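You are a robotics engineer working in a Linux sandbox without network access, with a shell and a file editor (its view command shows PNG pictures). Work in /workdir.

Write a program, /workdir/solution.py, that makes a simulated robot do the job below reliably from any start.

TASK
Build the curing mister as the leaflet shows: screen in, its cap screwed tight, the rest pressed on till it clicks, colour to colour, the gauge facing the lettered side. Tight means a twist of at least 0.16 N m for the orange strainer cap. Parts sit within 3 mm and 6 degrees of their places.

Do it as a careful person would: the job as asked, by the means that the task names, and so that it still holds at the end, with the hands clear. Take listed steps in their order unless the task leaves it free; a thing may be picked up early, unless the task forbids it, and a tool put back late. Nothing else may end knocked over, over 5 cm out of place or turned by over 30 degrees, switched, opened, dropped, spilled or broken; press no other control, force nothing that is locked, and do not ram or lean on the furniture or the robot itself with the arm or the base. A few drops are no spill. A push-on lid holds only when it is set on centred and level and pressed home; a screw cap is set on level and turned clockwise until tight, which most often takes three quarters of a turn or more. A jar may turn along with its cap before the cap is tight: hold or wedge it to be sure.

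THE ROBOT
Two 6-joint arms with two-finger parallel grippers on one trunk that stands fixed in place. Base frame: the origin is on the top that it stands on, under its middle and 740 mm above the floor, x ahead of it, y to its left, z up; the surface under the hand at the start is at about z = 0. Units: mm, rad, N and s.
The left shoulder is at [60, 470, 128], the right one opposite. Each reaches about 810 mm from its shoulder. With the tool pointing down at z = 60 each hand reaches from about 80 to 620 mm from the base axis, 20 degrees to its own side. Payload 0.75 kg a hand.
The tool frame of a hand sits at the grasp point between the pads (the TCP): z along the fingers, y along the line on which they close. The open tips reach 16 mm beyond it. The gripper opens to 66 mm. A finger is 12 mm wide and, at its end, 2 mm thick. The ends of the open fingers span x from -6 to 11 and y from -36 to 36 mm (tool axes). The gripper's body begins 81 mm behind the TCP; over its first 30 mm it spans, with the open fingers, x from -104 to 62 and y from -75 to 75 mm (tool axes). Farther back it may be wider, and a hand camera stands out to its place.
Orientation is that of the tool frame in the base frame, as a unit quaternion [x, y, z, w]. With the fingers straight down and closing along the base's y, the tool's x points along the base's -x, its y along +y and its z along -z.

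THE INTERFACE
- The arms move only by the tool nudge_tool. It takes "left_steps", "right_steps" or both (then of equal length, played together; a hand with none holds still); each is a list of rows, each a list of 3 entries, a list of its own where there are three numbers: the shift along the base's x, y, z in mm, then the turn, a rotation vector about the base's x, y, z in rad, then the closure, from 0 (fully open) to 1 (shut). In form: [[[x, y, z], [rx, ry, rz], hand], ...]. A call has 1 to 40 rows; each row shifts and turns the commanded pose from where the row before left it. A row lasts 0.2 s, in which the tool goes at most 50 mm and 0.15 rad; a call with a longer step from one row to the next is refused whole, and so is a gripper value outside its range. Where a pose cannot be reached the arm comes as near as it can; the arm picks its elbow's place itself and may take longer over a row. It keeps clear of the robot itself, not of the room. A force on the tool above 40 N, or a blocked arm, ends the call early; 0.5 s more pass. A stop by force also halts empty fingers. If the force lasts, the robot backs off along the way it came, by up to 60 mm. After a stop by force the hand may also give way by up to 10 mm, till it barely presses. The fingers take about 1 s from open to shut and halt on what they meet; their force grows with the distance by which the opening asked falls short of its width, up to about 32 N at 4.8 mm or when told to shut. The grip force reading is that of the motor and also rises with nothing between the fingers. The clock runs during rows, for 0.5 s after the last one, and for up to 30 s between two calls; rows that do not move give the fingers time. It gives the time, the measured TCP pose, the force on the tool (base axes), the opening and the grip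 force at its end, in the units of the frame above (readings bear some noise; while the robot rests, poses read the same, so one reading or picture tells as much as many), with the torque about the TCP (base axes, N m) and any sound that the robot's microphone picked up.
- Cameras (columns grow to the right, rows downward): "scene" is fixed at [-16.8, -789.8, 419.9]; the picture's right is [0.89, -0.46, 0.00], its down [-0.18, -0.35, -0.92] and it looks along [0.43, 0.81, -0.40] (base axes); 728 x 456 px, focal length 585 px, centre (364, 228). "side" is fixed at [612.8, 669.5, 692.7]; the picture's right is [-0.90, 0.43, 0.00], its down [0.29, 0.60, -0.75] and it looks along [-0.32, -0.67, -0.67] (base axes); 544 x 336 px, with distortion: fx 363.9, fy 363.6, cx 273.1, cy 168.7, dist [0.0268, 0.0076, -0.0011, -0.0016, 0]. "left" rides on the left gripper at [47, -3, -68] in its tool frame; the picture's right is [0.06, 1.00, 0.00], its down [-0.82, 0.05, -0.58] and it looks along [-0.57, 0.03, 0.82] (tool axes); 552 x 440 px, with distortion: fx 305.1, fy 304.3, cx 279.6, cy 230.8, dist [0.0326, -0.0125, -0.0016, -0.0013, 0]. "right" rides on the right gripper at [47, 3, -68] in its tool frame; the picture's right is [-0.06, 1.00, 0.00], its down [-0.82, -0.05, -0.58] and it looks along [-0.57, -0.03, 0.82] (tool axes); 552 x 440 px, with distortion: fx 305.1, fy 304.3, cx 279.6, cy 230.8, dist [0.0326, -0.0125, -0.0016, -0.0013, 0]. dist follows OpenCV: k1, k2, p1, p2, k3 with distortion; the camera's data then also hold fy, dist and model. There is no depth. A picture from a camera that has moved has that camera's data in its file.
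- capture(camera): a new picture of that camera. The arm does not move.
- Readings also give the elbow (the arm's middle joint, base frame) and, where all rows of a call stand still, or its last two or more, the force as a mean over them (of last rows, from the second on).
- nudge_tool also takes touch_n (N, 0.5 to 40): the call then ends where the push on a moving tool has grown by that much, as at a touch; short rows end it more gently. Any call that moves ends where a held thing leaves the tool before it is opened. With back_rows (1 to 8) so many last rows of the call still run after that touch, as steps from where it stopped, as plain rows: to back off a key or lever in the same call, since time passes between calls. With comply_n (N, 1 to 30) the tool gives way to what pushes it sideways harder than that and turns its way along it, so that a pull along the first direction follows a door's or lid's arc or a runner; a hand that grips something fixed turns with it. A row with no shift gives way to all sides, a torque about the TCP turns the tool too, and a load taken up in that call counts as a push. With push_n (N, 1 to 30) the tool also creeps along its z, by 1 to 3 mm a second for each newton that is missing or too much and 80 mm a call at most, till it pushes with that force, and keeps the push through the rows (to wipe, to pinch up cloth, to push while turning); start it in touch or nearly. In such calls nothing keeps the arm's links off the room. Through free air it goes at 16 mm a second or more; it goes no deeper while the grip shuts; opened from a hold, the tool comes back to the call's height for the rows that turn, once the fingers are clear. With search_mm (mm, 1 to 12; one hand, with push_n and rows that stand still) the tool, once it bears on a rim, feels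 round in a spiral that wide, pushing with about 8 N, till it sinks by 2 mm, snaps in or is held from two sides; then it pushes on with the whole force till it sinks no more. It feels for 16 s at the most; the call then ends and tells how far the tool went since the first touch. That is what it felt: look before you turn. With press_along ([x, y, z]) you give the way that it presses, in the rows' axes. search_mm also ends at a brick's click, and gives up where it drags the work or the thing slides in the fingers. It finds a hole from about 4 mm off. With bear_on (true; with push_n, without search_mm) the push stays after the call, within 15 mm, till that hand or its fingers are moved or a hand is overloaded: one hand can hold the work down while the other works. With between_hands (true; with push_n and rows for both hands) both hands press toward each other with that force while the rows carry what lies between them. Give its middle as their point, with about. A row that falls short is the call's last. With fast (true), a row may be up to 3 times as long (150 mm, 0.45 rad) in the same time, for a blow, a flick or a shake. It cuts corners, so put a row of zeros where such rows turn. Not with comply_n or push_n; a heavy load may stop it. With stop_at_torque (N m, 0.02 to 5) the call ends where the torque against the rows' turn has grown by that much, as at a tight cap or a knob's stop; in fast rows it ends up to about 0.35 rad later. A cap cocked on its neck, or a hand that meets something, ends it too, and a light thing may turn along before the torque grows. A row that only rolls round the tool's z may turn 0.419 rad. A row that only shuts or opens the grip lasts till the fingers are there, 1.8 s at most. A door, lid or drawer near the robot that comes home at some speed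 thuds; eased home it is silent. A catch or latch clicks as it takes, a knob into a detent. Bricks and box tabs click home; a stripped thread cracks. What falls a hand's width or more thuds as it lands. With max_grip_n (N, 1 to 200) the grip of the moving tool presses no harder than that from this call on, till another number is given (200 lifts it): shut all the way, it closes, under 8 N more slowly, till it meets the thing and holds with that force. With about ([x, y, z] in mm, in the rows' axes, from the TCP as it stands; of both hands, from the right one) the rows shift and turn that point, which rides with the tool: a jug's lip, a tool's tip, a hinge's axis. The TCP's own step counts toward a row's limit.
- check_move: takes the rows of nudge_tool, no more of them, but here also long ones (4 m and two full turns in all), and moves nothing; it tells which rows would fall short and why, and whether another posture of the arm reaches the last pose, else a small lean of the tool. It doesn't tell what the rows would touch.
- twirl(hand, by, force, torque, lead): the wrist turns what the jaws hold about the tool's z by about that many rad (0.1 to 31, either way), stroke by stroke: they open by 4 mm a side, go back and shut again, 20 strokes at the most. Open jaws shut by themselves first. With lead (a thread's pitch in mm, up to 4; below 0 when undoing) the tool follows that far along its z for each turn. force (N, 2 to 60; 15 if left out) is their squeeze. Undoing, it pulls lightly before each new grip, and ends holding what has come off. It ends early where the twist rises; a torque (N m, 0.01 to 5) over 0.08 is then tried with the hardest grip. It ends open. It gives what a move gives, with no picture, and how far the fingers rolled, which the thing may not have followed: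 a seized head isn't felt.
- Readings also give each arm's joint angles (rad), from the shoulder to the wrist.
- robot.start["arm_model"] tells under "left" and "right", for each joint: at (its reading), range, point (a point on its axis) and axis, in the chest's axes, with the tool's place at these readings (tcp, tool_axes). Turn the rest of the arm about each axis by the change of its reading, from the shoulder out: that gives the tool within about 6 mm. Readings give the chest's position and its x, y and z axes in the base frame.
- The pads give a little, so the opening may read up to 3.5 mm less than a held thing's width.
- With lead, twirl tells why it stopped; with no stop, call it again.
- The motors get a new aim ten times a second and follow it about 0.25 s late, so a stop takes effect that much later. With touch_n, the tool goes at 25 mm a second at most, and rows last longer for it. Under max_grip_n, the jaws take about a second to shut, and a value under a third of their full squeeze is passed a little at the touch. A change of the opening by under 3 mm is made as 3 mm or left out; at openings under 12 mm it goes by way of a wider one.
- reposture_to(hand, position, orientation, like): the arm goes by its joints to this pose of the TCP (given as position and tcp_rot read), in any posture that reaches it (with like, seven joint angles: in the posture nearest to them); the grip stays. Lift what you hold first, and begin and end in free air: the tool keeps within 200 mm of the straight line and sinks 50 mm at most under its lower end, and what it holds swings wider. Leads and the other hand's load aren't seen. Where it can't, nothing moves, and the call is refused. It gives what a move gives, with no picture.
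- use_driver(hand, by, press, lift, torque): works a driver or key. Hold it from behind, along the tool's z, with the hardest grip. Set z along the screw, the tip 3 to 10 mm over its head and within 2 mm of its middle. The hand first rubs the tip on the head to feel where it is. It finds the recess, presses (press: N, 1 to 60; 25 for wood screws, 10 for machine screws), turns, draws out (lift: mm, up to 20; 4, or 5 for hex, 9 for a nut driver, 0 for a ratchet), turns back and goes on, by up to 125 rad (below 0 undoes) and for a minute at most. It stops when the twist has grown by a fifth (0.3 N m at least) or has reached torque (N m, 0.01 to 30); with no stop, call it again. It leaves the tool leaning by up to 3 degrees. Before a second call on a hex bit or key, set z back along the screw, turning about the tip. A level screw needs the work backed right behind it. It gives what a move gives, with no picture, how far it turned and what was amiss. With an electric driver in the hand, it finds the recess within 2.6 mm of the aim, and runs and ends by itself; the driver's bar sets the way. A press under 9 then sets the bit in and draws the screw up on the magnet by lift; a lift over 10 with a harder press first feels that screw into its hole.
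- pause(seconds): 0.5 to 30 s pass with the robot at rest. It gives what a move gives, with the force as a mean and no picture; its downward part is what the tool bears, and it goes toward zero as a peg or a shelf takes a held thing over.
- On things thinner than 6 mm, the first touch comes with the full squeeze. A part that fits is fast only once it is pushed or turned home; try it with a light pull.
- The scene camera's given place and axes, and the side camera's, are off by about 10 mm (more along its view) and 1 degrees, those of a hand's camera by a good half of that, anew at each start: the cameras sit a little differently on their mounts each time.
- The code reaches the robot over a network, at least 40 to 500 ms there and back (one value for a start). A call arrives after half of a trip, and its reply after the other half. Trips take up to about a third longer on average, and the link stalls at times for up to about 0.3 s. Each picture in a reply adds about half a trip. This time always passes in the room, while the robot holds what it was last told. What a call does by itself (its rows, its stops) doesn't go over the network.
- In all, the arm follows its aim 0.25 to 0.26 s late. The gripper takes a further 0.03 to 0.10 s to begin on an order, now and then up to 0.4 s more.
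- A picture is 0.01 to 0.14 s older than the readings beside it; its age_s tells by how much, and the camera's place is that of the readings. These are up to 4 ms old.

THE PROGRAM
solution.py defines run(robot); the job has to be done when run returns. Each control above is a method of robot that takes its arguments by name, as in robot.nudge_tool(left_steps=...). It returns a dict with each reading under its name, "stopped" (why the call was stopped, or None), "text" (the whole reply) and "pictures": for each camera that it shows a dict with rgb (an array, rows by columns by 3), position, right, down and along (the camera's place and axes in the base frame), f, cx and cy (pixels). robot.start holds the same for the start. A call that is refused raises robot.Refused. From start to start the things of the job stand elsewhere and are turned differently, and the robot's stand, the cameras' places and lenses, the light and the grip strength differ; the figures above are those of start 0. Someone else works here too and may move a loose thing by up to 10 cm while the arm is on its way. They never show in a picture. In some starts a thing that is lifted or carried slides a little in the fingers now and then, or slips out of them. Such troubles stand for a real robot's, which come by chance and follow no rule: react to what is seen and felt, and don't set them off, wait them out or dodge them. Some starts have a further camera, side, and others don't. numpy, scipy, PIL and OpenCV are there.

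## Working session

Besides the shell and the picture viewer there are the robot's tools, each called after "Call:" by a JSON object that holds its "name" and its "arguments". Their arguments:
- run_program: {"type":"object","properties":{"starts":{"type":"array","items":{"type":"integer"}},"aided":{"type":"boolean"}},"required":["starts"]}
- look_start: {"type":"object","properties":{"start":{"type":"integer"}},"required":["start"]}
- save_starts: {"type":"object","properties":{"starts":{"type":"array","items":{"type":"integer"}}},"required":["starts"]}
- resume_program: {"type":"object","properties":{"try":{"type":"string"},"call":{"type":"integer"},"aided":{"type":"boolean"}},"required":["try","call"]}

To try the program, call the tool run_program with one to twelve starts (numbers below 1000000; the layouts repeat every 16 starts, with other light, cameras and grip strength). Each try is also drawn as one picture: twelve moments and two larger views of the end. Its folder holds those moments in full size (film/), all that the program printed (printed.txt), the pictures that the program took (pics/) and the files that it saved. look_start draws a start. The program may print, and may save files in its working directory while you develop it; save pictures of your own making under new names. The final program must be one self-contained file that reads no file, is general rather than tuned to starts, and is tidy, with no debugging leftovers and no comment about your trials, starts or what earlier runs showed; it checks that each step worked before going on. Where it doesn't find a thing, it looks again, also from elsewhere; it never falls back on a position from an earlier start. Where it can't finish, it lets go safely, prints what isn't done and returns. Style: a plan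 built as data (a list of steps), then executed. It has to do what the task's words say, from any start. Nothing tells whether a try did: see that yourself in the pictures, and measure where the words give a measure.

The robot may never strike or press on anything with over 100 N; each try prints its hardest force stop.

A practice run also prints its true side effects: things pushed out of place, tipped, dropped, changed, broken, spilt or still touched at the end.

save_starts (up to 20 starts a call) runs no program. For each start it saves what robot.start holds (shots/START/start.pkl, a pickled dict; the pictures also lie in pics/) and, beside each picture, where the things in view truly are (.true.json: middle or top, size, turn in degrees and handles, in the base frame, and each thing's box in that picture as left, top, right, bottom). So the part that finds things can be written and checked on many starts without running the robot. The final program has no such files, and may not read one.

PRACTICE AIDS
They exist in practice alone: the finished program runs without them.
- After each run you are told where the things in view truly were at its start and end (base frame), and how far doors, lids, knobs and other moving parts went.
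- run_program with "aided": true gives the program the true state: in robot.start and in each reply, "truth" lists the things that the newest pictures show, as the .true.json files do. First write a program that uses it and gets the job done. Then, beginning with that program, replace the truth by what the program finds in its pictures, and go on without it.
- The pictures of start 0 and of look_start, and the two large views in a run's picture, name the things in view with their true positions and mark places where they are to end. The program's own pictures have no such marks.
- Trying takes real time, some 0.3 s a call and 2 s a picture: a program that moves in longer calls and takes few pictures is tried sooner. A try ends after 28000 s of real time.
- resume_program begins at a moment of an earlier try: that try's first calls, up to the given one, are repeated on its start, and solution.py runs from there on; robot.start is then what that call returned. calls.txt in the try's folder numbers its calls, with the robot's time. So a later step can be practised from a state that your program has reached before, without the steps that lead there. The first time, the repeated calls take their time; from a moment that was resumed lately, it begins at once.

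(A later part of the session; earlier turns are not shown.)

```bash
cd /workdir; cat src/70_watching.py src/90_plan.py
```

```text
# ---------------------------------------------------------------- getting about and looking

class Watcher:
    """Moves the arms through the room, one at a time, and keeps the room's model up to date."""

    def __init__(self, robot):
        self.calibration = Calibration()
        self.room = Room(self.calibration)
        self.arms = [Arm(robot, hand, self.calibration) for hand in SIDES]
        self.planner = Planner(self.room, self.arms)
        self.active, self.rejected, self.last_seen, self.block_in_doubt = None, [], {}, False

    @staticmethod
    def rest_joints(arm):
        return arm.joints_for(shift(270, -440 * arm.side, 290) @ turn(Y, np.pi))

    def park(self):
        if self.active:
            self.travel(self.active, self.rest_joints(self.active))
            self.active = None

    def use(self, arm):
        if arm is not self.active:
            self.park()
            self.active = arm

    def travel(self, arm, joints, width=None):
        """Goes to the joint readings by a clear way, after parking the other arm; the fingers may open on the way."""
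        self.use(arm)
        if width is not None and width < arm.width:
            arm.set_width(width)
        path = self.planner.path(arm, joints, arm.width)
        if not arm.follow(path):
            arm.straight(shift(z=30) @ arm.tool)
            raise Setback("the arm was stopped on its way")
        if width is not None and width > arm.width + 3:
            arm.set_width(width)

    def nearest_arm(self, point):
        return min(self.arms, key=lambda arm: norm(point - shoulder(arm.side)) - 60 * (arm is self.active))

    def look_at(self, arm, point, distance, elevation, earlier=(), but=None):
        self.use(arm)
        self.travel(arm, self.planner.viewpoint(arm, point, distance, elevation, earlier, but), None if arm.held else OPEN_WIDTH)
        return arm.look()

    def get_ready(self):
        """Parks the arms and finds out how the cameras sit on the hands."""
        for arm in self.arms:
            arm.follow([self.rest_joints(arm)], free=False)
        for arm in self.arms:
            arm.take_aim()
            for angle in np.array([0, 50, -50, 100]) * DEG:
                arm.follow([self.rest_joints(arm) + [0, 0, 0, 0, 0, angle]])
                views, widths = [], []
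                for width in (28, OPEN_WIDTH):
                    arm.set_width(width)
                    views.append(arm.look())
                    widths.append(arm.width)
                mount = fit_mount(views, widths, arm.given_mount)
                if mount is not None:
                    arm.mount = mount
                    break
            else:
                raise Setback("the fingers do not show in the pictures")

    def others_than_block(self, arm, view):
        held = [(arm.held.shape, view.tool @ arm.grasp)] if arm.held else []
        return held + [(part.shape, part.pose) for part in self.room.loose() if self.room.beyond_block(part.middle()) < 80]

    def take_in(self, arm, view, fit):
        """Calibrates on a fit of the block, if it is a good one; a very good one may overrule what was known."""
        good = fit.support > 0.5 and fit.count > 25 and self.calibration.observe(arm.hand, view.reading, view.tool, fit)
        if not good and fit.support > 0.65 and fit.count > 100:
            self.calibration.loosen_all()
            good = self.calibration.observe(arm.hand, view.reading, view.tool, fit)
        arm.place_view(view)
        return good

    def block_in_place(self, arm, view, extra=()):
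        fit = fit_edges(self.room.assembly, self.room.block, [view], stiffness((8, 8, 8, 3, 3, 3)),
                        self.others_than_block(arm, view) + list(extra), (12, 8, 5, 3, 2, 2))
        return self.take_in(arm, view, fit)

    def find_block(self, arm, count, anew=True):
        """Looks at the block from several sides. anew: it may be anywhere; else only this arm's calibration is in doubt."""
        room, views, good = self.room, [], 0
        middle = room.block[:3, 3] if room.block[2, 3] else np.array([380, 40, BLOCK_TOP])
        for attempt in range(count + 5):
            target = room.block[:3, 3] if good else middle + RANDOM.normal(size=3) * [20, 40, 0] * min(attempt, 3)
            views.append(self.look_at(arm, target, 230 if good else 330, 52 if good else 62, views))
            if good and self.block_in_place(arm, views[-1]):
                good += 1
            else:
                fit = search_block(room.assembly, views[-1], self.others_than_block(arm, views[-1]), room.block)
                if fit.support > 0.62 and fit.count > 150:
                    if anew or attempt > count:
                        self.calibration.restart_block(fit.pose)
                        good = 0
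                    good += self.take_in(arm, views[-1], fit)
            if good >= count:
                return views
        raise Setback("the block is not to be seen")

    def sweep(self, arm, places):
        return [self.look_at(arm, np.array([x, 40 - arm.side * y, 15.0]), 270, 62) for x, y in places]

    def note(self, found):
        for part, (_, pose) in found.items():
            part.pose, part.confirmed = pose, False

    def admits(self, part, points, centre=None, radius=np.inf):
        """Where a part may be: in the work area, near the centre, and not where a close look has ruled it out."""
        allowed = self.room.in_work_area(points) & (norm(points[:, :2] - (0 if centre is None else centre[:2])) < radius)
        for other, place in self.rejected:
            allowed &= (other is not part) | (norm(points - place) > 15)
        return allowed

    def survey(self):
        """Calibrates both arms on the block, then finds the board and all loose parts."""
        room, views = self.room, []
        for arm in self.arms:
            views += self.find_block(arm, 4 if room.board is None else 2, anew=not views)[:2]
            views += self.sweep(arm, ((470, 210), (500, 400), (320, 430), (170, 330), (300, 260), (170, 130)))
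        for view in views:
            self.arms[view.hand == "right"].place_view(view)
        if room.board is None:
            room.board = search_board(views, room.block, room.assembly).pose
        for on_block in (False, True):
            missing = [part for part in room.parts.values() if not (part.fitted or part.held) and (part.pose is None or not on_block)]
            for part in missing:
                part.pose = None
            self.note(locate(room, missing, views, self.admits, on_block, 4 if len(missing) < 4 else 1))
        self.rejected = [(part, place) for part, place in self.rejected if part.pose is not None]

    def search_near(self, part, centre):
        """Looks for a part that has moved or fallen."""
        arm, views = self.nearest_arm(centre), []
        for _ in range(2):
            views.append(self.look_at(arm, centre * [1, 1, 0] + [0, 0, 15], 270, 65, views))
        for on_block in (False, True):
            if part.pose is None:
                self.note(locate(self.room, [part], views, lambda part, points: self.admits(part, points, centre, 220), on_block, 3))

    def inspect(self, part):
        """Makes sure from close by what the part is and how it rests."""
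        room, centre, views = self.room, part.middle(), []
        arm = self.nearest_arm(centre)
        for elevation in (55, 42):
            views.append(self.look_at(arm, centre, 125 + 0.6 * part.length, elevation, views, part))
        rivals = [other for other in room.parts.values() if not (other.fitted or other.confirmed or other is part)
                  and (other.pose is None or set(other.colours) & set(part.colours) and norm(other.middle() - centre) > 70)]
        part.pose = None
        found = locate(room, [part] + rivals, views, lambda other, points: norm(points - centre) < (60 if other is part else 20),
                       room.beyond_block(centre) < 30)
        found = {other: match for other, match in found.items() if match[0] > (0.45 if other is part else 0.6)}
        self.note(found)
        for other in found:
            other.confirmed = True
        if part not in found:
            self.rejected.append((part, centre))
            self.last_seen[part] = centre

    def find(self, part):
        """Sees to it that the part's pose is known for sure."""
        surveys = 0
        for _ in range(8):
            if part.pose is not None and part.confirmed:
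                return
            if part.pose is not None:
                self.inspect(part)
            elif part in self.last_seen:
                self.search_near(part, self.last_seen.pop(part))
            elif surveys < 2:
                surveys += 1
                self.survey()
        if part.pose is None or not part.confirmed:
            raise Setback("it is not to be found")
# ---------------------------------------------------------------- the plan

@dataclass
class Step:
    action: str
    part: str = None
    after: str = None


ROUNDS = 5
RISERS = ("green", "yellow", "red")
PLAN = [[Step("get_ready")],
        [Step("survey")],
        [Step("drop_in", "screen")],
        [Step("screw_on", "strainer cap", after="screen")],
        [Step("press_on", colour + " riser") for colour in RISERS],
        [Step("press_on", colour + " nozzle", after=colour + " riser") for colour in RISERS],
        [Step("press_on", "gauge")],
        [Step("press_on", colour + " knob") for colour in RISERS],
        [Step("press_on", "hose tail"), Step("press_on", "drain cap")]]


def attempt(builder, step):
    """Tries a step once; returns what went wrong, or None."""
    parts = builder.room.parts
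    if step.after and not parts[step.after].fitted:
        return f"the {step.after} has to come first"
    try:
        getattr(builder, step.action)(*[parts[step.part]] if step.part else [])
    except Exception as trouble:
        for _ in range(3):
            with suppress(Exception):
                builder.recover()
                break
        return str(trouble) or repr(trouble)


def run(robot):
    builder, undone = Builder(robot), []
    for stage in PLAN:
        for _ in range(ROUNDS):
            results = [(step, attempt(builder, step)) for step in stage]
            stage = [step for step, trouble in results if trouble]
        undone += [f"{step.part or step.action}: {trouble}" for step, trouble in results if trouble]
        if builder.room.board is None and undone:
            undone.append("all later steps")
            break
    attempt(builder, Step("finish"))
    for line in undone:
        print("not done:", line)
```

```bash
cd /workdir; cat src/10_geometry.py src/45_calibration.py src/50_arm.py
```

```text
"""Builds the curing mister with two arms, guided by the hand cameras.

Poses are 4x4 matrices (mm, base frame). A part's own frame has its origin in the mouth of its
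socket and z along its axis, pointing up once it is fitted.
"""
from contextlib import suppress
from dataclasses import dataclass
from functools import cached_property

import cv2
import numpy as np
from scipy.sparse.csgraph import dijkstra
from scipy.spatial import ConvexHull
from scipy.spatial.transform import Rotation

DEG = np.pi / 180
X, Y, Z = 0, 1, 2
RANDOM = np.random.default_rng(1)


# ---------------------------------------------------------------- geometry

def shift(x=0.0, y=0.0, z=0.0):
    """Translation; like the other helpers here it also works on stacks."""
    offset = np.stack(np.broadcast_arrays(x, y, z), -1)
    pose = np.tile(np.eye(4), offset.shape[:-1] + (1, 1))
    pose[..., :3, 3] = offset
    return pose


def turn(axis, angle):
    pose = np.tile(np.eye(4), np.shape(angle) + (1, 1))
    i, j = (axis + 1) % 3, (axis + 2) % 3
    pose[..., i, i] = pose[..., j, j] = np.cos(angle)
    pose[..., j, i] = np.sin(angle)
    pose[..., i, j] = -np.sin(angle)
    return pose


def frame(rotation, position):
    pose = np.eye(4)
    pose[:3, :3], pose[:3, 3] = rotation, position
    return pose


def inv(pose):
    back = pose.copy()
    back[..., :3, :3] = np.swapaxes(pose[..., :3, :3], -1, -2)
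    back[..., :3, 3:] = -back[..., :3, :3] @ pose[..., :3, 3:]
    return back


def rotate(pose, vectors):
    return vectors @ np.swapaxes(pose[..., :3, :3], -1, -2)


def apply(pose, points):
    return rotate(pose, points) + (pose[..., None, :3, 3] if pose.ndim > 2 else pose[:3, 3])


def norm(vectors):
    return np.sqrt((np.asarray(vectors) ** 2).sum(-1))


def unit(vectors):
    return vectors / np.maximum(norm(vectors), 1e-9)[..., None]


def wrap(angle):
    return (angle + np.pi) % (2 * np.pi) - np.pi


def moved(pose, step):
    """The pose shifted by step[:3] and turned about its origin by step[3:], in the outer axes."""
    return frame(cv2.Rodrigues(np.array(step[3:], float))[0] @ pose[:3, :3], pose[:3, 3] + step[:3])


def between(start, end):
    """The step that moves start to end."""
    spin = Rotation.from_matrix(end[:3, :3] @ start[:3, :3].T).as_rotvec()
    return np.r_[end[:3, 3] - start[:3, 3], spin]


def tilt_of(pose):
    """Angle between the pose's z axis and straight up."""
    return np.arccos(np.clip(pose[..., 2, 2], -1, 1))


def heading(vector):
    return np.arctan2(vector[..., 1], vector[..., 0])


# ---------------------------------------------------------------- arm kinematics

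UPPER_ARM, FOREARM, HAND, ELBOW_CRANK = 305.9, 300.0, 199.7, 0.196
SIDES = {"left": -1, "right": 1}
JOINT_LOW = np.array([-2.2, -1.5, 0.65, -1.9, 0.22, -2.85])
JOINT_HIGH = np.array([2.9, 1.15, 2.85, 1.9, 2.10, 2.85])


def shoulder(side):
    return np.array([60.0, -470.0 * side, 128.0])


def links(side, joints):
    """Frames of the elbow, the wrist and the tool."""
    q = np.moveaxis(joints, -1, 0)
    waist = shift(*shoulder(side)) @ turn(Z, side * q[0])
    elbow = waist @ turn(Y, q[1] + ELBOW_CRANK) @ shift(z=UPPER_ARM) @ turn(Y, q[2] - ELBOW_CRANK)
    wrist = elbow @ shift(z=FOREARM) @ turn(Z, side * q[3]) @ turn(Y, q[4])
    return elbow, wrist, wrist @ turn(Z, side * q[5]) @ shift(z=HAND)


def forward(side, joints):
    return links(side, joints)[2]


def inverse(side, tool):
    """Joint angles for a tool pose; out of reach, those of the stretched arm."""
    wrist = tool[..., :3, 3] - HAND * tool[..., :3, 2] - shoulder(side)
    cosine = (norm(wrist) ** 2 - UPPER_ARM ** 2 - FOREARM ** 2) / (2 * UPPER_ARM * FOREARM)
    bend = np.arccos(np.clip(cosine, -1, 1))
    lift = (np.arctan2(norm(wrist[..., :2]), wrist[..., 2])
            - np.arctan2(FOREARM * np.sin(bend), UPPER_ARM + FOREARM * np.cos(bend)))
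    rest = turn(Y, -lift - bend) @ turn(Z, -heading(wrist)) @ tool
    return np.stack([side * heading(wrist), lift - ELBOW_CRANK, bend + ELBOW_CRANK,
                     side * heading(rest[..., :2, 2]), tilt_of(rest),
                     side * np.arctan2(rest[..., 2, 1], -rest[..., 2, 0])], -1)


def within_limits(joints, margin=0.0):
    return ((joints > JOINT_LOW + margin) & (joints < JOINT_HIGH - margin)).all(-1)


def jacobian(side, joints):
    tool = forward(side, joints)
    return np.array([between(tool, other) for other in forward(side, joints + 1e-5 * np.eye(6))]).T / 1e-5
# ---------------------------------------------------------------- hand-eye calibration

class Calibration:
    """A Kalman filter over each arm's joint offsets and tool offset, and the block's pose."""

    ARM = {"left": 0, "right": 12}
    BLOCK_AT = 24
    ARM_SPREAD = np.r_[[1.5 * DEG] * 6, [1.5] * 3, [0.3 * DEG] * 3]

    def __init__(self):
        self.state = np.zeros(30)
        self.covariance = np.diag(np.r_[self.ARM_SPREAD, self.ARM_SPREAD, np.ones(6)] ** 2)
        self.block_guess = np.eye(4)

    def _correction(self, hand, state):
        values = state[self.ARM[hand]:][:12]
        return values[:6], moved(np.eye(4), values[6:])

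    def true_tool(self, hand, reading, state=None):
        """Where the fingers are when the tool's pose reads as given."""
        offsets, tool_offset = self._correction(hand, self.state if state is None else state)
        joints = inverse(SIDES[hand], reading)
        return forward(SIDES[hand], joints + offsets) @ inv(forward(SIDES[hand], joints)) @ reading @ tool_offset

    def tool_at(self, hand, joints):
        offsets, tool_offset = self._correction(hand, self.state)
        return forward(SIDES[hand], joints + offsets) @ tool_offset

    def joints_for(self, hand, tool):
        """The joint readings at which the fingers are at the given pose."""
        offsets, tool_offset = self._correction(hand, self.state)
        return inverse(SIDES[hand], tool @ inv(tool_offset)) - offsets

    @property
    def block(self):
        return moved(self.block_guess, self.state[self.BLOCK_AT:])

    def restart_block(self, pose):
        self.block_guess = shift(pose[0, 3], pose[1, 3], BLOCK_TOP) @ turn(Z, heading(pose[:, 0]))
        self.state[self.BLOCK_AT:] = self.covariance[self.BLOCK_AT:] = self.covariance[:, self.BLOCK_AT:] = 0
        self.covariance[self.BLOCK_AT:, self.BLOCK_AT:] = np.diag([30, 30, 0.3, 0.05 * DEG, 0.05 * DEG, 10 * DEG]) ** 2

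    def loosen_block(self):
        """Allows for the block having been nudged."""
        self.covariance[self.BLOCK_AT:, self.BLOCK_AT:] += np.diag([1, 1, 0, 0, 0, 0.4 * DEG]) ** 2

    def loosen_all(self):
        self.covariance += np.diag(np.r_[self.ARM_SPREAD / 4, self.ARM_SPREAD / 4, 3, 3, 0, 0, 0, DEG]) ** 2

    def observe(self, hand, reading, tool, fit):
        """Takes in a fit of the block made with the tool taken to be at `tool`; False if it is implausible."""
        in_tool = inv(tool) @ fit.pose

        def miss(state):
            return between(moved(self.block_guess, state[self.BLOCK_AT:]), self.true_tool(hand, reading, state) @ in_tool)

        lever = np.eye(6)
        lever[:3, 3:] = np.cross(np.eye(3), fit.pose[:3, 3] - tool[:3, 3]).T
        noise = (1.5 * np.linalg.inv(fit.information + 1e-6 * np.eye(6))
                 + lever @ np.linalg.inv(stiffness((0.4, 0.4, 0.4, 0.15, 0.15, 0.15))) @ lever.T)
        state = self.state
        for _ in range(3):
            now = miss(state)
            slopes = np.array([miss(state + step) - now for step in 1e-5 * np.eye(30)]).T / 1e-5
            surprise = slopes @ (state - self.state) - now
            weight = np.linalg.inv(slopes @ self.covariance @ slopes.T + noise)
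            gain = self.covariance @ slopes.T @ weight
            state = self.state + gain @ surprise
        self.surprise = surprise @ weight @ surprise
        if self.surprise > 60:
            return False
        self.state, self.covariance = state, self.covariance - gain @ slopes @ self.covariance
        return True
# ---------------------------------------------------------------- one arm

OPEN_WIDTH = 66.0
JOINT_STIFFNESS = np.array([125.0, 220, 400, 30, 37, 20])


class Lag:
    """A Kalman filter per joint for how far it trails its aim: an offset, and friction against its way."""

    def __init__(self, side):
        self.side, self.ways = side, np.zeros(6)
        self.state = np.tile([0.0, 1.0], (6, 1))
        self.covariance = np.tile(np.diag([0.3 * DEG, 0.15]) ** 2, (6, 1, 1))

    def usual(self, joints):
        """The usual sag and friction of the joints; the shoulder's grow with the reach."""
        reach = norm(links(self.side, joints)[1][:2, 3] - shoulder(self.side)[:2])
        return (np.array([0, 0.6 - 0.004 * reach, 0, 0, -0.2, 0]) * DEG,
                np.array([0.15, 0.25 + 0.0019 * reach, 0.3, 0.1, 0.15, 0.1]) * DEG)

    def expected(self, joints, ways):
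        sag, friction = self.usual(joints)
        return sag + self.state[:, 0] + self.state[:, 1] * friction * ways

    def learn(self, aim, joints, travel, slid):
        """Takes in where the joints that slid came to rest."""
        self.covariance[:, 0, 0] += (0.05 * DEG) ** 2 + (0.006 * norm(travel)) ** 2
        self.covariance[:, 1, 1] += (0.1 * norm(travel)) ** 2 * (self.covariance[:, 1, 1] < 0.02)
        surprise = aim - joints - self.expected(joints, self.ways)
        terms = np.c_[np.ones(6), self.usual(joints)[1] * self.ways] * (slid | (surprise * self.ways > 0))[:, None]
        spread = np.einsum("jab,jb->ja", self.covariance, terms)
        gain = spread / ((spread * terms).sum(1, keepdims=True) + (0.15 * DEG) ** 2)
        self.state += gain * surprise[:, None]
        self.covariance -= gain[:, :, None] * spread[:, None]


class Arm:
    """Moves one arm by its joints, making up for their friction, and takes its camera's pictures."""

    def __init__(self, robot, hand, calibration):
        self.robot, self.hand, self.side, self.calibration = robot, hand, SIDES[hand], calibration
        self.reply, self.heard, self.lag = robot.start, "", Lag(self.side)
        self.aim, self.closure = self.joints, 1 - self.width / OPEN_WIDTH
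        self.mount = self.given_mount = inv(self.reading) @ View(robot.start["pictures"][hand]).reported
        self.held = self.grasp = self.radius = None

    @property
    def reading(self):
        return frame(Rotation.from_quat(self.reply[self.hand + "_tcp_rot"]).as_matrix(), self.reply[self.hand + "_position"])

    @property
    def joints(self):
        return inverse(self.side, self.reading)

    @property
    def tool(self):
        return self.calibration.true_tool(self.hand, self.reading)

    @property
    def width(self):
        return self.reply[self.hand + "_width"]

    @property
    def push(self):
        return self.reply[self.hand + "_contact_force"][2]

    @property
    def clicked(self):
        return "snap" in self.heard or "click" in self.heard

    def joints_for(self, tool):
        return self.calibration.joints_for(self.hand, tool)

    def tool_at(self, joints):
        return self.calibration.tool_at(self.hand, joints)

    def take_aim(self):
        """Commands the pose that the arm is in, so that the aim is known."""
        self.aim = self.joints
        self.reply = self.robot.reposture_to(
            hand=self.hand, position=self.reply[self.hand + "_position"], orientation=self.reply[self.hand + "_tcp_rot"],
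            like=self.reply[self.hand + "_joint angles"])

    def send(self, aims, **options):
        """Plays joint aims as rows, split where they are too long; False if the motion was cut short."""
        rows, pose = [], forward(self.side, self.aim)
        for aim in aims:
            rates = np.c_[jacobian(self.side, self.aim) @ (aim - self.aim), jacobian(self.side, aim) @ (aim - self.aim)]
            count = int(max(norm(rates[:3].T).max() / 42, norm(rates[3:].T).max() / 0.125, abs(aim - self.aim).max() / 0.14)) + 1
            for target in forward(self.side, np.linspace(self.aim, aim, count + 1)[1:]):
                step, pose = between(pose, target), target
                pieces = int(max(norm(step[:3]) / 49, norm(step[3:]) / 0.148)) + 1
                rows += [[(step[:3] / pieces).tolist(), (step[3:] / pieces).tolist(), float(np.clip(self.closure, 0, 1))]] * pieces
            self.aim = aim
        for first in range(0, len(rows), 40):
            self.reply = self.robot.nudge_tool(**{self.hand + "_steps": rows[first:first + 40]}, **options)
            self.heard += str(self.reply.get("heard") or "")
            if self.reply["stopped"]:
                self.aim, self.lag.ways = self.joints, np.zeros(6)
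                return False
        return True

    def follow(self, path, free=True, **options):
        """Goes through the joint readings given, leading each joint by its lag; free: nothing will be touched."""
        start, ways, aims = self.joints, self.lag.ways, []
        turned_at, idle = start, (abs(np.array(path) - start) < 0.03 * DEG).all(0)
        for here, there in zip([start, *path], path):
            before, ways = ways, np.where(abs(there - here) > 0.03 * DEG, np.sign(there - here), ways)
            turned_at = np.where(ways != before, here, turned_at)
            if (ways != before)[:3].any() and abs(there - here).max() > 0.01:
                aims.append(here + self.lag.expected(here, ways))
            aims.append(there + self.lag.expected(there, ways))
        if not self.send(np.where(idle, self.aim, aims + aims[-1:]), **options):
            return False
        self.lag.ways = ways
        if free:
            self.lag.learn(self.aim, self.joints, self.joints - start, (self.joints - turned_at) * ways > 0.15 * DEG)
        return True

    def relax(self):
        """Takes the aim back to where the arm is, so that it no longer presses."""
        self.lag.ways = np.zeros(6)
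        for _ in range(2):
            self.send([self.joints + self.lag.expected(self.joints, 0)] * 2)

    def straight(self, target, step=8.0, **options):
        start = self.tool
        way = between(start, target)
        count = int(max(norm(way[:3]) / step, norm(way[3:]) / 0.08)) + 1
        return self.follow([self.joints_for(moved(start, way * share)) for share in np.arange(1, count + 1) / count], **options)

    def jacobian_at(self, point):
        """Motion of a point that rides with the tool, and the tool's turn, per turn of each joint."""
        rates = jacobian(self.side, self.joints)
        rates[:3] += np.cross(rates[3:].T, point - self.tool[:3, 3]).T
        return rates

    def fine_step(self, target, point):
        """Joint steps for a small, exact move of a point of the tool; the wrist stands in for big joints that would stick."""
        wanted = self.joints_for(target) - self.joints
        used = (wanted * self.lag.ways > 0.12 * DEG) | (abs(wanted) > np.array([0.3, 0.35, 0.4, -1, -1, -1]) * DEG)
        rates = self.jacobian_at(point) / np.array([0.15, 0.15, 1.0, DEG, DEG, DEG])[:, None]
        step = np.zeros(6)
        step[used] = np.linalg.lstsq(rates[:, used], rates @ wanted, rcond=None)[0]
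        return step

    def settle(self, target, point, sideways, upward, tries=6, free=True):
        """Steers until the point, given where it is to be, is there within the tolerances (mm)."""
        in_tool = apply(inv(target), point)
        for _ in range(tries):
            miss = point - apply(self.tool, in_tool)
            if norm(miss[:2]) < sideways and abs(miss[2]) < upward and norm(between(self.tool, target)[3:]) < 1.5 * DEG:
                return True
            self.follow([self.joints + self.fine_step(target, point - miss)], free or miss[2] > 0)
        return False

    def wiggle_to(self, target, point, radius, force):
        """Goes to a pose close by and bears down there, while the wrist leads a point of the tool round in circles."""
        angles = np.linspace(0, 8 * np.pi, 25)[1:, None]
        shares = angles / angles[-1]
        circles = np.c_[np.cos(angles), np.sin(angles)] * radius * np.minimum(shares / 0.6, (1 - shares) / 0.1).clip(0, 1)
        path = (self.joints + self.fine_step(target, point) * (3 * shares).clip(0, 1)
                + self.wind_up(point, force) * (3 * shares - 0.7).clip(0, 1))
        path[:, 3:5] += circles @ np.linalg.pinv(self.jacobian_at(point)[:2, 3:5], 0.2).T
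        return self.follow(list(path), free=False)

    def wind_up(self, point, force):
        """How far beyond their places the joints must aim for a point of the tool to press down with a force."""
        return -force * self.jacobian_at(point)[2] / 1000 / JOINT_STIFFNESS

    def twist(self, point):
        """The torque on the tool about the upright axis through a point, in N m and anticlockwise."""
        lever = (self.tool[:3, 3] - point) / 1000
        return (self.reply[self.hand + "_torque"] + np.cross(lever, self.reply[self.hand + "_contact_force"]))[2]

    def set_width(self, width, **options):
        self.closure = 1 - width / OPEN_WIDTH
        self.send([self.aim], **options)

    def look(self):
        reply = self.robot.capture(camera=self.hand)
        view, self.heard = View(reply["pictures"][self.hand]), self.heard + str(reply.get("heard") or "")
        view.hand, view.reading = self.hand, view.reported @ inv(self.given_mount)
        view.blockers = finger_scene(inv(self.mount), self.width)
        self.place_view(view)
        return view

    def place_view(self, view):
        view.tool = self.calibration.true_tool(self.hand, view.reading)
        view.camera = view.tool @ self.mount
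```

```bash
cd /workdir; cat src/60_planning.py src/38_room.py
```

```text
# ---------------------------------------------------------------- planning

LEANS = np.array([0, 12, 24, 34, 44, 54, 64, 78, 95, 112, 126, 140]) * DEG
FINGER_PLAYS = np.array([7.0, 5.5, 4.0])
BACK_OFF, LIFT = 38.0, 32.0
RELAY_COST, AWKWARD, NEVER = 3.0, 16.0, 1e6


class Setback(Exception):
    """Something did not go as planned."""


@dataclass
class Leg:
    """One pick and place. grip: the tool's pose in the part's frame, once that is turned by spin; spot: None for its seat."""
    arm: Arm
    spin: np.ndarray
    grip: np.ndarray
    radius: float
    spot: np.ndarray
    cost: float


class Grips:
    """The tool's poses in the part's frame for its holds, at all leans that clear it; leaning forward puts the camera below."""

    def __init__(self, part, makeshift=False):
        rows, tools, leans = [], [], np.unique(np.r_[LEANS, -LEANS])
        for hold in part.holds:
            if makeshift or not hold.makeshift:
                poses = shift(z=hold.height) @ turn(Z, hold.spin * DEG) @ turn(X, hold.slant * DEG) @ turn(Y, np.pi - leans) @ shift(*-PAD)
                fingers, body = (clearance(cylinders(part.shape, np.eye(4)), apply(poses, spheres[:, :3]), spheres[:, 3])
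                                 for spheres in gripper_spheres(2 * hold.radius))
                fits = (fingers > -1) & (body > 2)
                rows += [(hold.radius, lean, hold.makeshift) for lean in leans[fits]]
                tools += list(poses[fits])
        self.tools, (self.radii, self.leans, self.makeshift) = np.array(tools), np.array(rows).T

    def __len__(self):
        return len(self.tools)


def spun(part, poses, count=24):
    """Each pose, or stack of poses, turned about the part's axis in all ways that make no difference."""
    if not part.round:
        return poses[..., None, :, :]
    level = np.arctan2(poses[..., 2, 1], poses[..., 2, 0]) * (abs(poses[..., 2, 2]) < 0.8)
    return poses[..., None, :, :] @ turn(Z, level[..., None] + np.arange(count) * 2 * np.pi / count)


def posture_cost(joints):
    """Grows as the elbow nears its stretch and the wrist its ends."""
    near_end = np.maximum(0.15 - np.minimum(joints - JOINT_LOW, JOINT_HIGH - joints), 0) / 0.15
    cost = (np.maximum(0.95 - joints[..., 2], 0) / 0.2) ** 2 + (near_end[..., 3:] ** 2).sum(-1) + 0.1 * joints[..., 3] ** 2
    return np.where(within_limits(joints), cost, NEVER)


class Planner:
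    """Chooses paths, viewpoints and grips that keep clear of the room."""

    def __init__(self, room, arms):
        self.room, self.arms = room, arms

    def clearance(self, arm, joints, width, but=None, enough=20.0, loaded=False):
        """Distance of hand and forearm from all things; the fingertips may come close to the floor."""
        spheres = np.vstack(gripper_spheres(width) + ((shape_spheres(arm.held.shape, arm.grasp),) if loaded else ()))
        elbow, wrist, _ = links(arm.side, joints)
        forearm = np.linspace(elbow[:, :3, 3], wrist[:, :3, 3], 6, axis=1)[:, 2:]
        centres = np.concatenate([apply(arm.tool_at(joints), spheres[:, :3]), forearm], 1)
        radii = np.r_[spheres[:, 3], [42] * 4]
        return np.minimum(clearance(self.room.floors(), centres, radii, enough) + 3.5,
                          clearance(self.room.things(but), centres, radii, enough))

    def waypoints(self, arm, ends, width):
        """Joint readings that a way between the ends may pass through: the ends, retreats from them, and detours."""
        found = []
        for end in ends:
            found += [arm.joints_for(shift(z=up) @ arm.tool_at(end) @ shift(z=-back))
                      for up, back in ((25, 0), (50, 0), (0, 60), (50, 50), (110, 0), (30, 130), (110, 70), (180, 40))]
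            found += [end + [0, -up, fold, 0, 0, 0] for up, fold in ((0.15, 0.1), (0.35, 0.25), (0.6, 0.5))]
        detours = ends[0] + (ends[1] - ends[0]) * RANDOM.uniform(-0.2, 1.2, (400, 6)).clip(0, 1)
        detours += RANDOM.normal([0, -0.2, 0, 0, 0, 0], 0.4, detours.shape) * RANDOM.random((400, 1))
        detours = detours[within_limits(detours)]
        detours = detours[self.clearance(arm, detours, width, enough=30.0, loaded=arm.held is not None) > 28]
        return np.vstack([ends, np.array(found)[within_limits(np.array(found), -0.03)], detours[:120]])

    def path(self, arm, goal, width):
        """Joint readings that lead to the goal's, closer together where there is little room."""
        def line(start, end):
            count = int(max(norm(between(arm.tool_at(start), arm.tool_at(end))[:3]) / 14, abs(end - start).max() / 0.05)) + 2
            joints = np.linspace(start, end, count)
            return joints, self.clearance(arm, joints, width, enough=60.0, loaded=arm.held is not None)

        def toll(joints, room):
            away = norm(arm.tool_at(joints)[:, None, :3, 3] - arm.tool_at(ends)[:, :3, 3])
            wanted, needed = (np.minimum((spares - play + slope * away).min(1), most)
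                              for play, slope, most in ((2, 0.2, 28), (4, 0.08, 12)))
            return np.inf if (room < needed).any() else 0.4 * max((wanted - room).max(), 0)

        ends = np.array([arm.joints, goal])
        spares, nodes, lines = np.minimum(line(*ends)[1][[0, -1]], 15), self.waypoints(arm, ends, width), {}
        lengths = norm((nodes[:, None] - nodes) * [2, 2, 1.5, 0.5, 0.7, 0.3]) + 0.1
        unchecked, route = np.ones(lengths.shape), []
        while not route or not all(edge in lines for edge in route):
            before, node, route = dijkstra(lengths + 0.01 * len(lines) * unchecked, indices=0, return_predecessors=True)[1], 1, []
            if before[1] < 0 or len(lines) > 600:
                raise Setback("no clear way")
            while node:
                route, node = [(before[node], node)] + route, before[node]
            for edge in route:
                if edge not in lines:
                    lines[edge], unchecked[edge] = line(*nodes[list(edge)]), 0
                    lengths[edge] += (extra := toll(*lines[edge]))
                    if extra:
                        route = []
                        break
        path = []
        for joints, room in (lines[edge] for edge in route):
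            steps = norm(np.diff(arm.tool_at(joints)[:, :3, 3], axis=0)) / np.clip(0.7 * room[1:], 8, 40)
            rows = np.r_[0, np.cumsum(np.maximum(steps, abs(np.diff(joints, axis=0)).max(1) / 0.12))]
            shares = np.interp(np.linspace(0, rows[-1], int(rows[-1] + 1.99))[1:], rows, np.linspace(0, 1, len(rows)))
            path += [joints[0] + (joints[-1] - joints[0]) * share for share in shares]
        return path or [goal]

    def viewpoint(self, arm, target, distance, elevation, earlier=(), but=None):
        """Joint readings from which the camera sees the target, from another side than in the earlier views."""
        count = 4000
        rise, away = np.minimum(elevation + RANDOM.normal(0, 12, count), 88), distance * RANDOM.uniform(0.95, 1.9, count) ** 1.3
        bearing, roll = RANDOM.uniform(-np.pi, np.pi, (2, count))
        cameras = (shift(*target) @ turn(Z, bearing) @ turn(Y, (90 + rise) * DEG) @ turn(Z, roll)
                   @ turn(X, -8 * DEG))
        ways = rotate(cameras, np.array([[0, -np.sin(8 * DEG), np.cos(8 * DEG)]]))[:, 0]
        cameras[:, :3, 3] -= ways * away[:, None]
        joints = arm.joints_for(cameras @ inv(arm.mount))
        costs = (posture_cost(joints) + 0.7 * norm((joints - arm.joints) * [1, 1, 1, 0.7, 0.7, 0.6])
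                 + ((rise - elevation) / 14) ** 2 + 5 * (away / distance - 1))
        for view in earlier:
            costs += 3 * np.exp(-(norm(ways - unit(target - view.camera[:3, 3])) / 0.6) ** 2)
        best = np.argsort(costs)[:250]
        room = self.clearance(arm, joints[best], OPEN_WIDTH, enough=30.0, loaded=arm.held is not None)
        sight = target - ways[best, None] * np.linspace(30, distance, 16)[:, None]
        hidden = clearance(self.room.things(but), sight, np.zeros(16), 12.0) < 12
        costs = costs[best] + 3 * hidden + (30 - room) / 5 + NEVER * (room < 18)
        if costs.min() >= NEVER:
            raise Setback("no place to look from")
        return joints[best[costs.argmin()]]

    def opening(self, arm, part, tool, radius):
        """The widest opening around the part that does not bring the fingers too near to other things."""
        widths, joints = np.minimum(2 * (radius + FINGER_PLAYS), OPEN_WIDTH), arm.joints_for(np.array([tool, tool @ shift(z=-BACK_OFF / 2)]))
        return max(widths, key=lambda width: self.clearance(arm, joints, width, part, 4.0).min() + 0.1 * width)

    def grip_costs(self, arm, part, tools, radius, rise, needed=2.0):
        """Cost of holding the part with each tool pose, coming in along the fingers and rising with it."""
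        flat, costs = tools.reshape(-1, 4, 4), np.full(tools[..., 0, 0].size, NEVER)
        rows = np.nonzero((flat[:, 2, 2] < -0.35) & (abs(flat[:, 2, 1]) < 0.25))[0]
        costs[rows], least, opened = 0, np.full(len(costs), 15.0), 2 * (radius + FINGER_PLAYS[-1])
        for up, back, width in ((0, 0, opened), (0, BACK_OFF, opened), (rise, 0, 2 * radius)):
            joints = arm.joints_for(shift(z=up) @ flat[rows] @ shift(z=-back))
            costs[rows] = np.maximum(costs[rows], posture_cost(joints))
            joints, rows = joints[costs[rows] < NEVER], rows[costs[rows] < NEVER]
            if len(rows):
                least[rows] = np.minimum(least[rows], self.clearance(arm, joints, width, part, 15.0))
                rows = rows[least[rows] > needed]
        costs += np.where(least > needed, (6 / np.maximum(least, 2)) ** 2, NEVER) + (flat[:, 2, 1] / 0.15) ** 2
        return costs.reshape(tools.shape[:-2])

    def cost_table(self, part, grips, poses, rise):
        """Costs by pose, arm and grip, and spin, for a stack of spun poses."""
        costs = np.zeros((len(poses), len(self.arms), len(grips), poses.shape[1]))
        for index, arm in enumerate(self.arms):
            for radius in np.unique(grips.radii):
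                same = grips.radii == radius
                costs[:, index, same] = self.grip_costs(arm, part, poses[:, None] @ grips.tools[same, None], radius, rise)
        return costs.reshape(len(poses), -1, poses.shape[1])

    def free_spots(self, part, count=36):
        """Places on the table to set the part down, spread out around the block."""
        room, reach = self.room, part.length / 2
        points = np.c_[RANDOM.uniform([100, -350], [520, 400], (1500, 2)), np.zeros(1500)]
        points[:, 2] = room.ground(points)
        spare = distances(np.array(room.things()), points + [0, 0, 10]).min(1) - reach
        points = points[room.in_work_area(points) & (spare > 25) & (abs(room.beyond_board(points)) > reach + 12)]
        spots = []
        for point in sorted(points, key=lambda point: abs(point[1]) + RANDOM.uniform(0, 100)):
            if len(spots) < count and all(norm(point - spot) > 35 + 0.12 * abs(point[1]) for spot in spots):
                spots.append(point)
        return np.array(spots).reshape(-1, 3)

    def placements(self, part):
        """Stacks of spun poses in which the part can be set down, standing and lying, with what each costs."""
        spots = self.free_spots(part)
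        places = shift(*spots.T)[:, None] @ turn(Z, np.arange(8) * 45 * DEG + RANDOM.uniform(0, 1, (len(spots), 1)))
        lying = (places @ turn(Y, part.lying) @ shift(z=-part.length / 2)).reshape(-1, 4, 4)
        if part.round:
            standing, lying = spun(part, places[:, 0], 12), spun(part, lying, 2)
        else:
            standing, lying = places.reshape(-1, 1, 4, 4), (lying[::3, None] @ turn(Z, np.array([90, -90]) * DEG)).reshape(-1, 1, 4, 4)
        lying = shift(z=-self.room.gap(part, lying[:, 0]))[:, None] @ lying
        return [(standing, (part.length / part.holds[0].radius / 6) ** 2), (lying, 0.7)]

    def first_leg(self, part, grips, aside):
        """The first leg of the cheapest way to the seat, by up to two stops on the table; aside: by at least one."""
        poses = spun(part, np.array([part.pose] + [turned_over(part, part.pose)] * part.reversible))
        picks = self.cost_table(part, grips, poses, LIFT)
        first = picks.min((0, 2)) + np.tile(grips.makeshift, len(self.arms))
        last = self.cost_table(part, grips, spun(part, self.room.seat(part)[None]), part.entry + LIFT).min((0, 2))
        last += np.tile((grips.leans / (42 * DEG)) ** 2 * (1 + part.seat[2] / 100) + 0.4 * (grips.leans < 0)
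                        + NEVER * grips.makeshift, len(self.arms))
        onward, stops = np.minimum(last, 10) if aside else last.copy(), [None] * len(last)
        if first.min() < NEVER and (aside or (first + last).min() > min(first.min() + last.min() + RELAY_COST, NEVER)):
            stacks = self.placements(part)
            tables = [self.cost_table(part, grips, stack, LIFT) for stack, _ in stacks]
            holds, spins = np.vstack([table.min(2) for table in tables]), np.vstack([table.argmin(2) for table in tables])
            places = [(spun_poses, cost) for stack, cost in stacks for spun_poses in stack]
            for must_stop in (False, aside):
                by_place = holds + ((holds + onward).min(1) + [cost for _, cost in places] + RELAY_COST)[:, None]
                for grip in np.nonzero((by_place.min(0) < onward) | must_stop)[0]:
                    place = by_place[:, grip].argmin()
                    onward[grip], stops[grip] = by_place[place, grip], places[place][0][spins[place, grip]]
        best = (first + onward).argmin()
        pose = poses[np.unravel_index(picks[:, best].argmin(), picks[:, best].shape)]
        return Leg(self.arms[best // len(grips)], inv(part.pose) @ pose, grips.tools[best % len(grips)],
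                   grips.radii[best % len(grips)], stops[best], first[best] + onward[best])

    def route(self, part, aside=False):
        """The next leg for the part, by a makeshift hold if need be; None if it cannot be taken."""
        leg = self.first_leg(part, Grips(part), aside)
        if leg.cost > AWKWARD:
            leg = min(leg, self.first_leg(part, Grips(part, makeshift=True), aside), key=lambda leg: leg.cost)
        return leg if leg.cost < NEVER else None

    def best_spin(self, arm, radius, pose, rise):
        """The pose turned about the held part's axis in the way that suits the arm best."""
        poses = spun(arm.held, pose, 48)
        costs = self.grip_costs(arm, arm.held, poses @ inv(arm.grasp), radius, rise)
        if costs.min() >= NEVER:
            raise Setback("the grip does not suit the place")
        return poses[costs.argmin()]

    def stroke(self, part):
        """The arm and the tool poses, in the seat's frame, for the best clockwise stroke about the seat's axis."""
        grips, spins = Grips(part), turn(Z, -np.arange(72) * 5 * DEG)
        costs = self.cost_table(part, grips, (self.room.seat(part) @ spins)[None], 8.0)[0]
        best = 0, None, None
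        for index, row in enumerate(np.tile(costs, 2)):
            ease = np.exp(-(grips.leans[index % len(grips)] / (30 * DEG)) ** 2)
            for first in range(72):
                run = np.cumprod(row[first:first + 37] < 3.5).sum()
                value = ease * (1 / (1 + row[first:first + run])).sum()
                if run > 4 and value > best[0]:
                    best = value, self.arms[index // len(grips)], np.roll(spins, -first, 0)[:run] @ grips.tools[index % len(grips)]
        if not best[0]:
            raise Setback("no room to turn it")
        return best[1:]
# ---------------------------------------------------------------- the room, as obstacles

TABLE_USED = 570.0  # To either side of the robot; beyond it lie other people's things.


def solid(pose, half, radius=0.0):
    """A box with these half sizes, widened in x and y by a radius; without width that is a cylinder."""
    return np.r_[inv(pose)[:3].ravel(), half, radius]


def frame_along(axis, position):
    across = unit(np.cross([0.3, 0.5, 0.81], axis))
    return frame(np.c_[across, np.cross(axis, across), axis], position)


def cylinders(shape, pose):
    """Solids that enclose the shape's cones."""
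    return [solid(pose @ frame_along(piece[3:6], piece[:3] + piece[3:6] * piece[6] / 2), (0, 0, piece[6] / 2), piece[7:9].max())
            for piece in shape.cones]


def distances(solids, points):
    """Signed distance from each point to each solid."""
    solids = solids.astype(np.float32)
    x, y, z = (abs(points.astype(np.float32) @ solids[:, 4 * i:4 * i + 3].T + solids[:, 4 * i + 3]) - solids[:, 12 + i]
               for i in range(3))
    across = np.hypot(np.maximum(x, 0), np.maximum(y, 0)) + np.minimum(np.maximum(x, y), 0) - solids[:, 15]
    return np.hypot(np.maximum(across, 0), np.maximum(z, 0)) + np.minimum(np.maximum(across, z), 0)


def clearance(solids, centres, radii, enough=30.0):
    """For each set of spheres, its distance from the solids, counted up to `enough`."""
    solids, least = np.array(solids), np.full(len(centres), enough)
    for group in np.array_split(np.arange(len(radii)), -(-len(radii) // 8)):
        points = centres[:, group]
        middle = points.mean(1)
        extent = (norm(points - middle[:, None]) + radii[group]).max(1)
        near = distances(solids, middle) < (extent + least)[:, None]
        for index in np.nonzero(near.any(0))[0]:
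            rows = near[:, index]
            gaps = distances(solids[index:index + 1], points[rows].reshape(-1, 3)).reshape(-1, len(group)) - radii[group]
            least[rows] = np.minimum(least[rows], gaps.min(1))
    return least


def gripper_spheres(width):
    """Rows of centre and radius in the tool frame: the fingers, and the rest with some margin."""
    fingers, rest = [], [(53, 0, -82, 15), (38, 0, -97, 15), (20, 0, -85, 17), (-20, 0, -85, 17), (-7, 0, -120, 40),
                         (-7, 0, -155, 42), (0, 0, -195, 44), (0, 0, -225, 42), (-50, 0, -122, 21)]
    for side in (-1, 1):
        for back in (1.2, 5, 10, 17, 26, 37, 50):
            radius = min(10, 1 + 0.22 * back)
            fingers += [(x, side * (width / 2 + PAD_SLOPE * back + radius), FINGER_TIP - back, radius)
                        for x in np.linspace(-2.5 - 0.365 * back + 0.7 * radius, 7.4 + 0.22 * back - 0.7 * radius, 3)]
        rest += [(x, side * (width / 2 + 18), -62, 16) for x in (-13, 12)] + [(-97, side * 10, -122, 21), (-75, side * 10, -110, 21)]
        rest += [(x, side * y, -85, 19) for x in (-8, 8) for y in (14, 39, 64)]
    return np.array(fingers), np.array(rest, float)


def shape_spheres(shape, pose):
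    """Spheres that roughly fill the shape."""
    rows = []
    for piece in shape.cones:
        radius, length = piece[7:9].max(), piece[6]
        inset = min(0.6 * radius, length / 2)
        for height in np.linspace(inset, length - inset, int((length - 2 * inset) / radius + 1.9)) if length > 5 else ():
            rows.append([*apply(pose, piece[:3] + piece[3:6] * height), radius])
    return np.array(rows)


class Room:
    """What is known of the things on the table."""

    def __init__(self, calibration):
        self.calibration, self.parts = calibration, make_parts()
        self.board, self.assembly = None, block_shape()

    @property
    def block(self):
        return self.calibration.block

    def seat(self, part, block=None):
        return (self.block if block is None else block) @ shift(*part.seat)

    def set_fitted(self, part, fitted):
        part.fitted, part.pose = fitted, None
        self.assembly = block_shape([other for other in self.parts.values() if other.fitted])

    def loose(self, but=None):
        return [part for part in self.parts.values() if part.pose is not None and part is not but]

    def scene(self, near, but=None):
        """The things that can hide what is at a point."""
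        return [(self.assembly, self.block)] * bool(norm(self.block[:3, 3] - near) < 300) + [
            (part.shape, part.pose) for part in self.loose(but) if norm(part.middle() - near) < 60 + part.length]

    def floors(self):
        board = [] if self.board is None else [solid(self.board @ shift(z=-BOARD_TOP), (*BOARD_HALF, BOARD_TOP))]
        return [solid(shift(z=-50), (3000, 3000, 50))] + board

    def things(self, but=None):
        """The robot's fixed parts and all that has been found, with room for what has not."""
        found = [solid(shift(z=50), (0, 0, 55), 55), solid(shift(-20, 20, 400), (0, 0, 400), 65)]
        for side in SIDES.values():
            foot = shift(*shoulder(side)[:2])
            found += [solid(foot, (0, 0, 22), 108), solid(foot, (0, 0, 330), 66),
                      solid(shift(y=side * (TABLE_USED + 540)), (2000, 500, 100))]
        if self.board is None:
            return found + [solid(shift(450), (350, 600, 140)), solid(shift(700), (130, 400, 310))]
        leaflet = self.board @ shift(180, 0, -BOARD_TOP) @ turn(Y, 30 * DEG) @ shift(40, 0, 150)
        found += [solid(leaflet, (43, 218, 165)), solid(self.board @ shift(450), (70, 2000, 2000)),
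                  solid(self.block @ shift(z=-13), (*BLOCK_HALF, 13))]
        unseen = [part.length for part in self.parts.values() if part.pose is None and not (part.fitted or part.held)]
        found += [solid(self.board @ shift(*peg), (0, 0, max(unseen + [12])), 5 + 6 * bool(unseen)) for peg in PEGS]
        return found + cylinders(self.assembly, self.block) + [
            piece for part in self.loose(but) for piece in cylinders(part.shape, part.pose)]

    def beyond_board(self, points):
        """How far the points are outside the board's outline; negative inside."""
        return (abs(apply(inv(self.board), points)[..., :2]) - BOARD_HALF).max(-1)

    def beyond_block(self, points):
        return (abs(apply(inv(self.block), points)[..., :2]) - BLOCK_HALF).max(-1)

    def ground(self, points):
        return np.where(self.beyond_block(points) < 0, BLOCK_TOP, BOARD_TOP * (self.beyond_board(points) < 0))

    def gap(self, part, poses):
        """How far the part hovers over what it would rest on."""
        cones = part.shape.cones
        ends = apply(poses, np.vstack([cones[:, :3] + cones[:, 3:6] * cones[:, 6:7] * share for share in (0, 0.5, 1)]))
        radii = np.r_[cones[:, 7], cones[:, 7:9].mean(1), cones[:, 8]]
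        slants = np.tile(norm(rotate(poses, cones[:, 3:6])[..., :2]), 3)
        return (ends[..., 2] - radii * slants - self.ground(ends)).min(-1)

    def in_work_area(self, points):
        """True around the board, off the robot's feet and the leaflet."""
        x, y = np.moveaxis(apply(inv(self.board), points)[..., :2], -1, 0)
        feet = np.minimum(*[norm(points[..., :2] - shoulder(side)[:2]) for side in SIDES.values()])
        return ((self.beyond_board(points) < 190) & (feet > 105) & (norm(points[..., :2]) > 50)
                & (abs(points[..., 1]) < TABLE_USED) & ~((x > 182) & (abs(y) < 212)))
```

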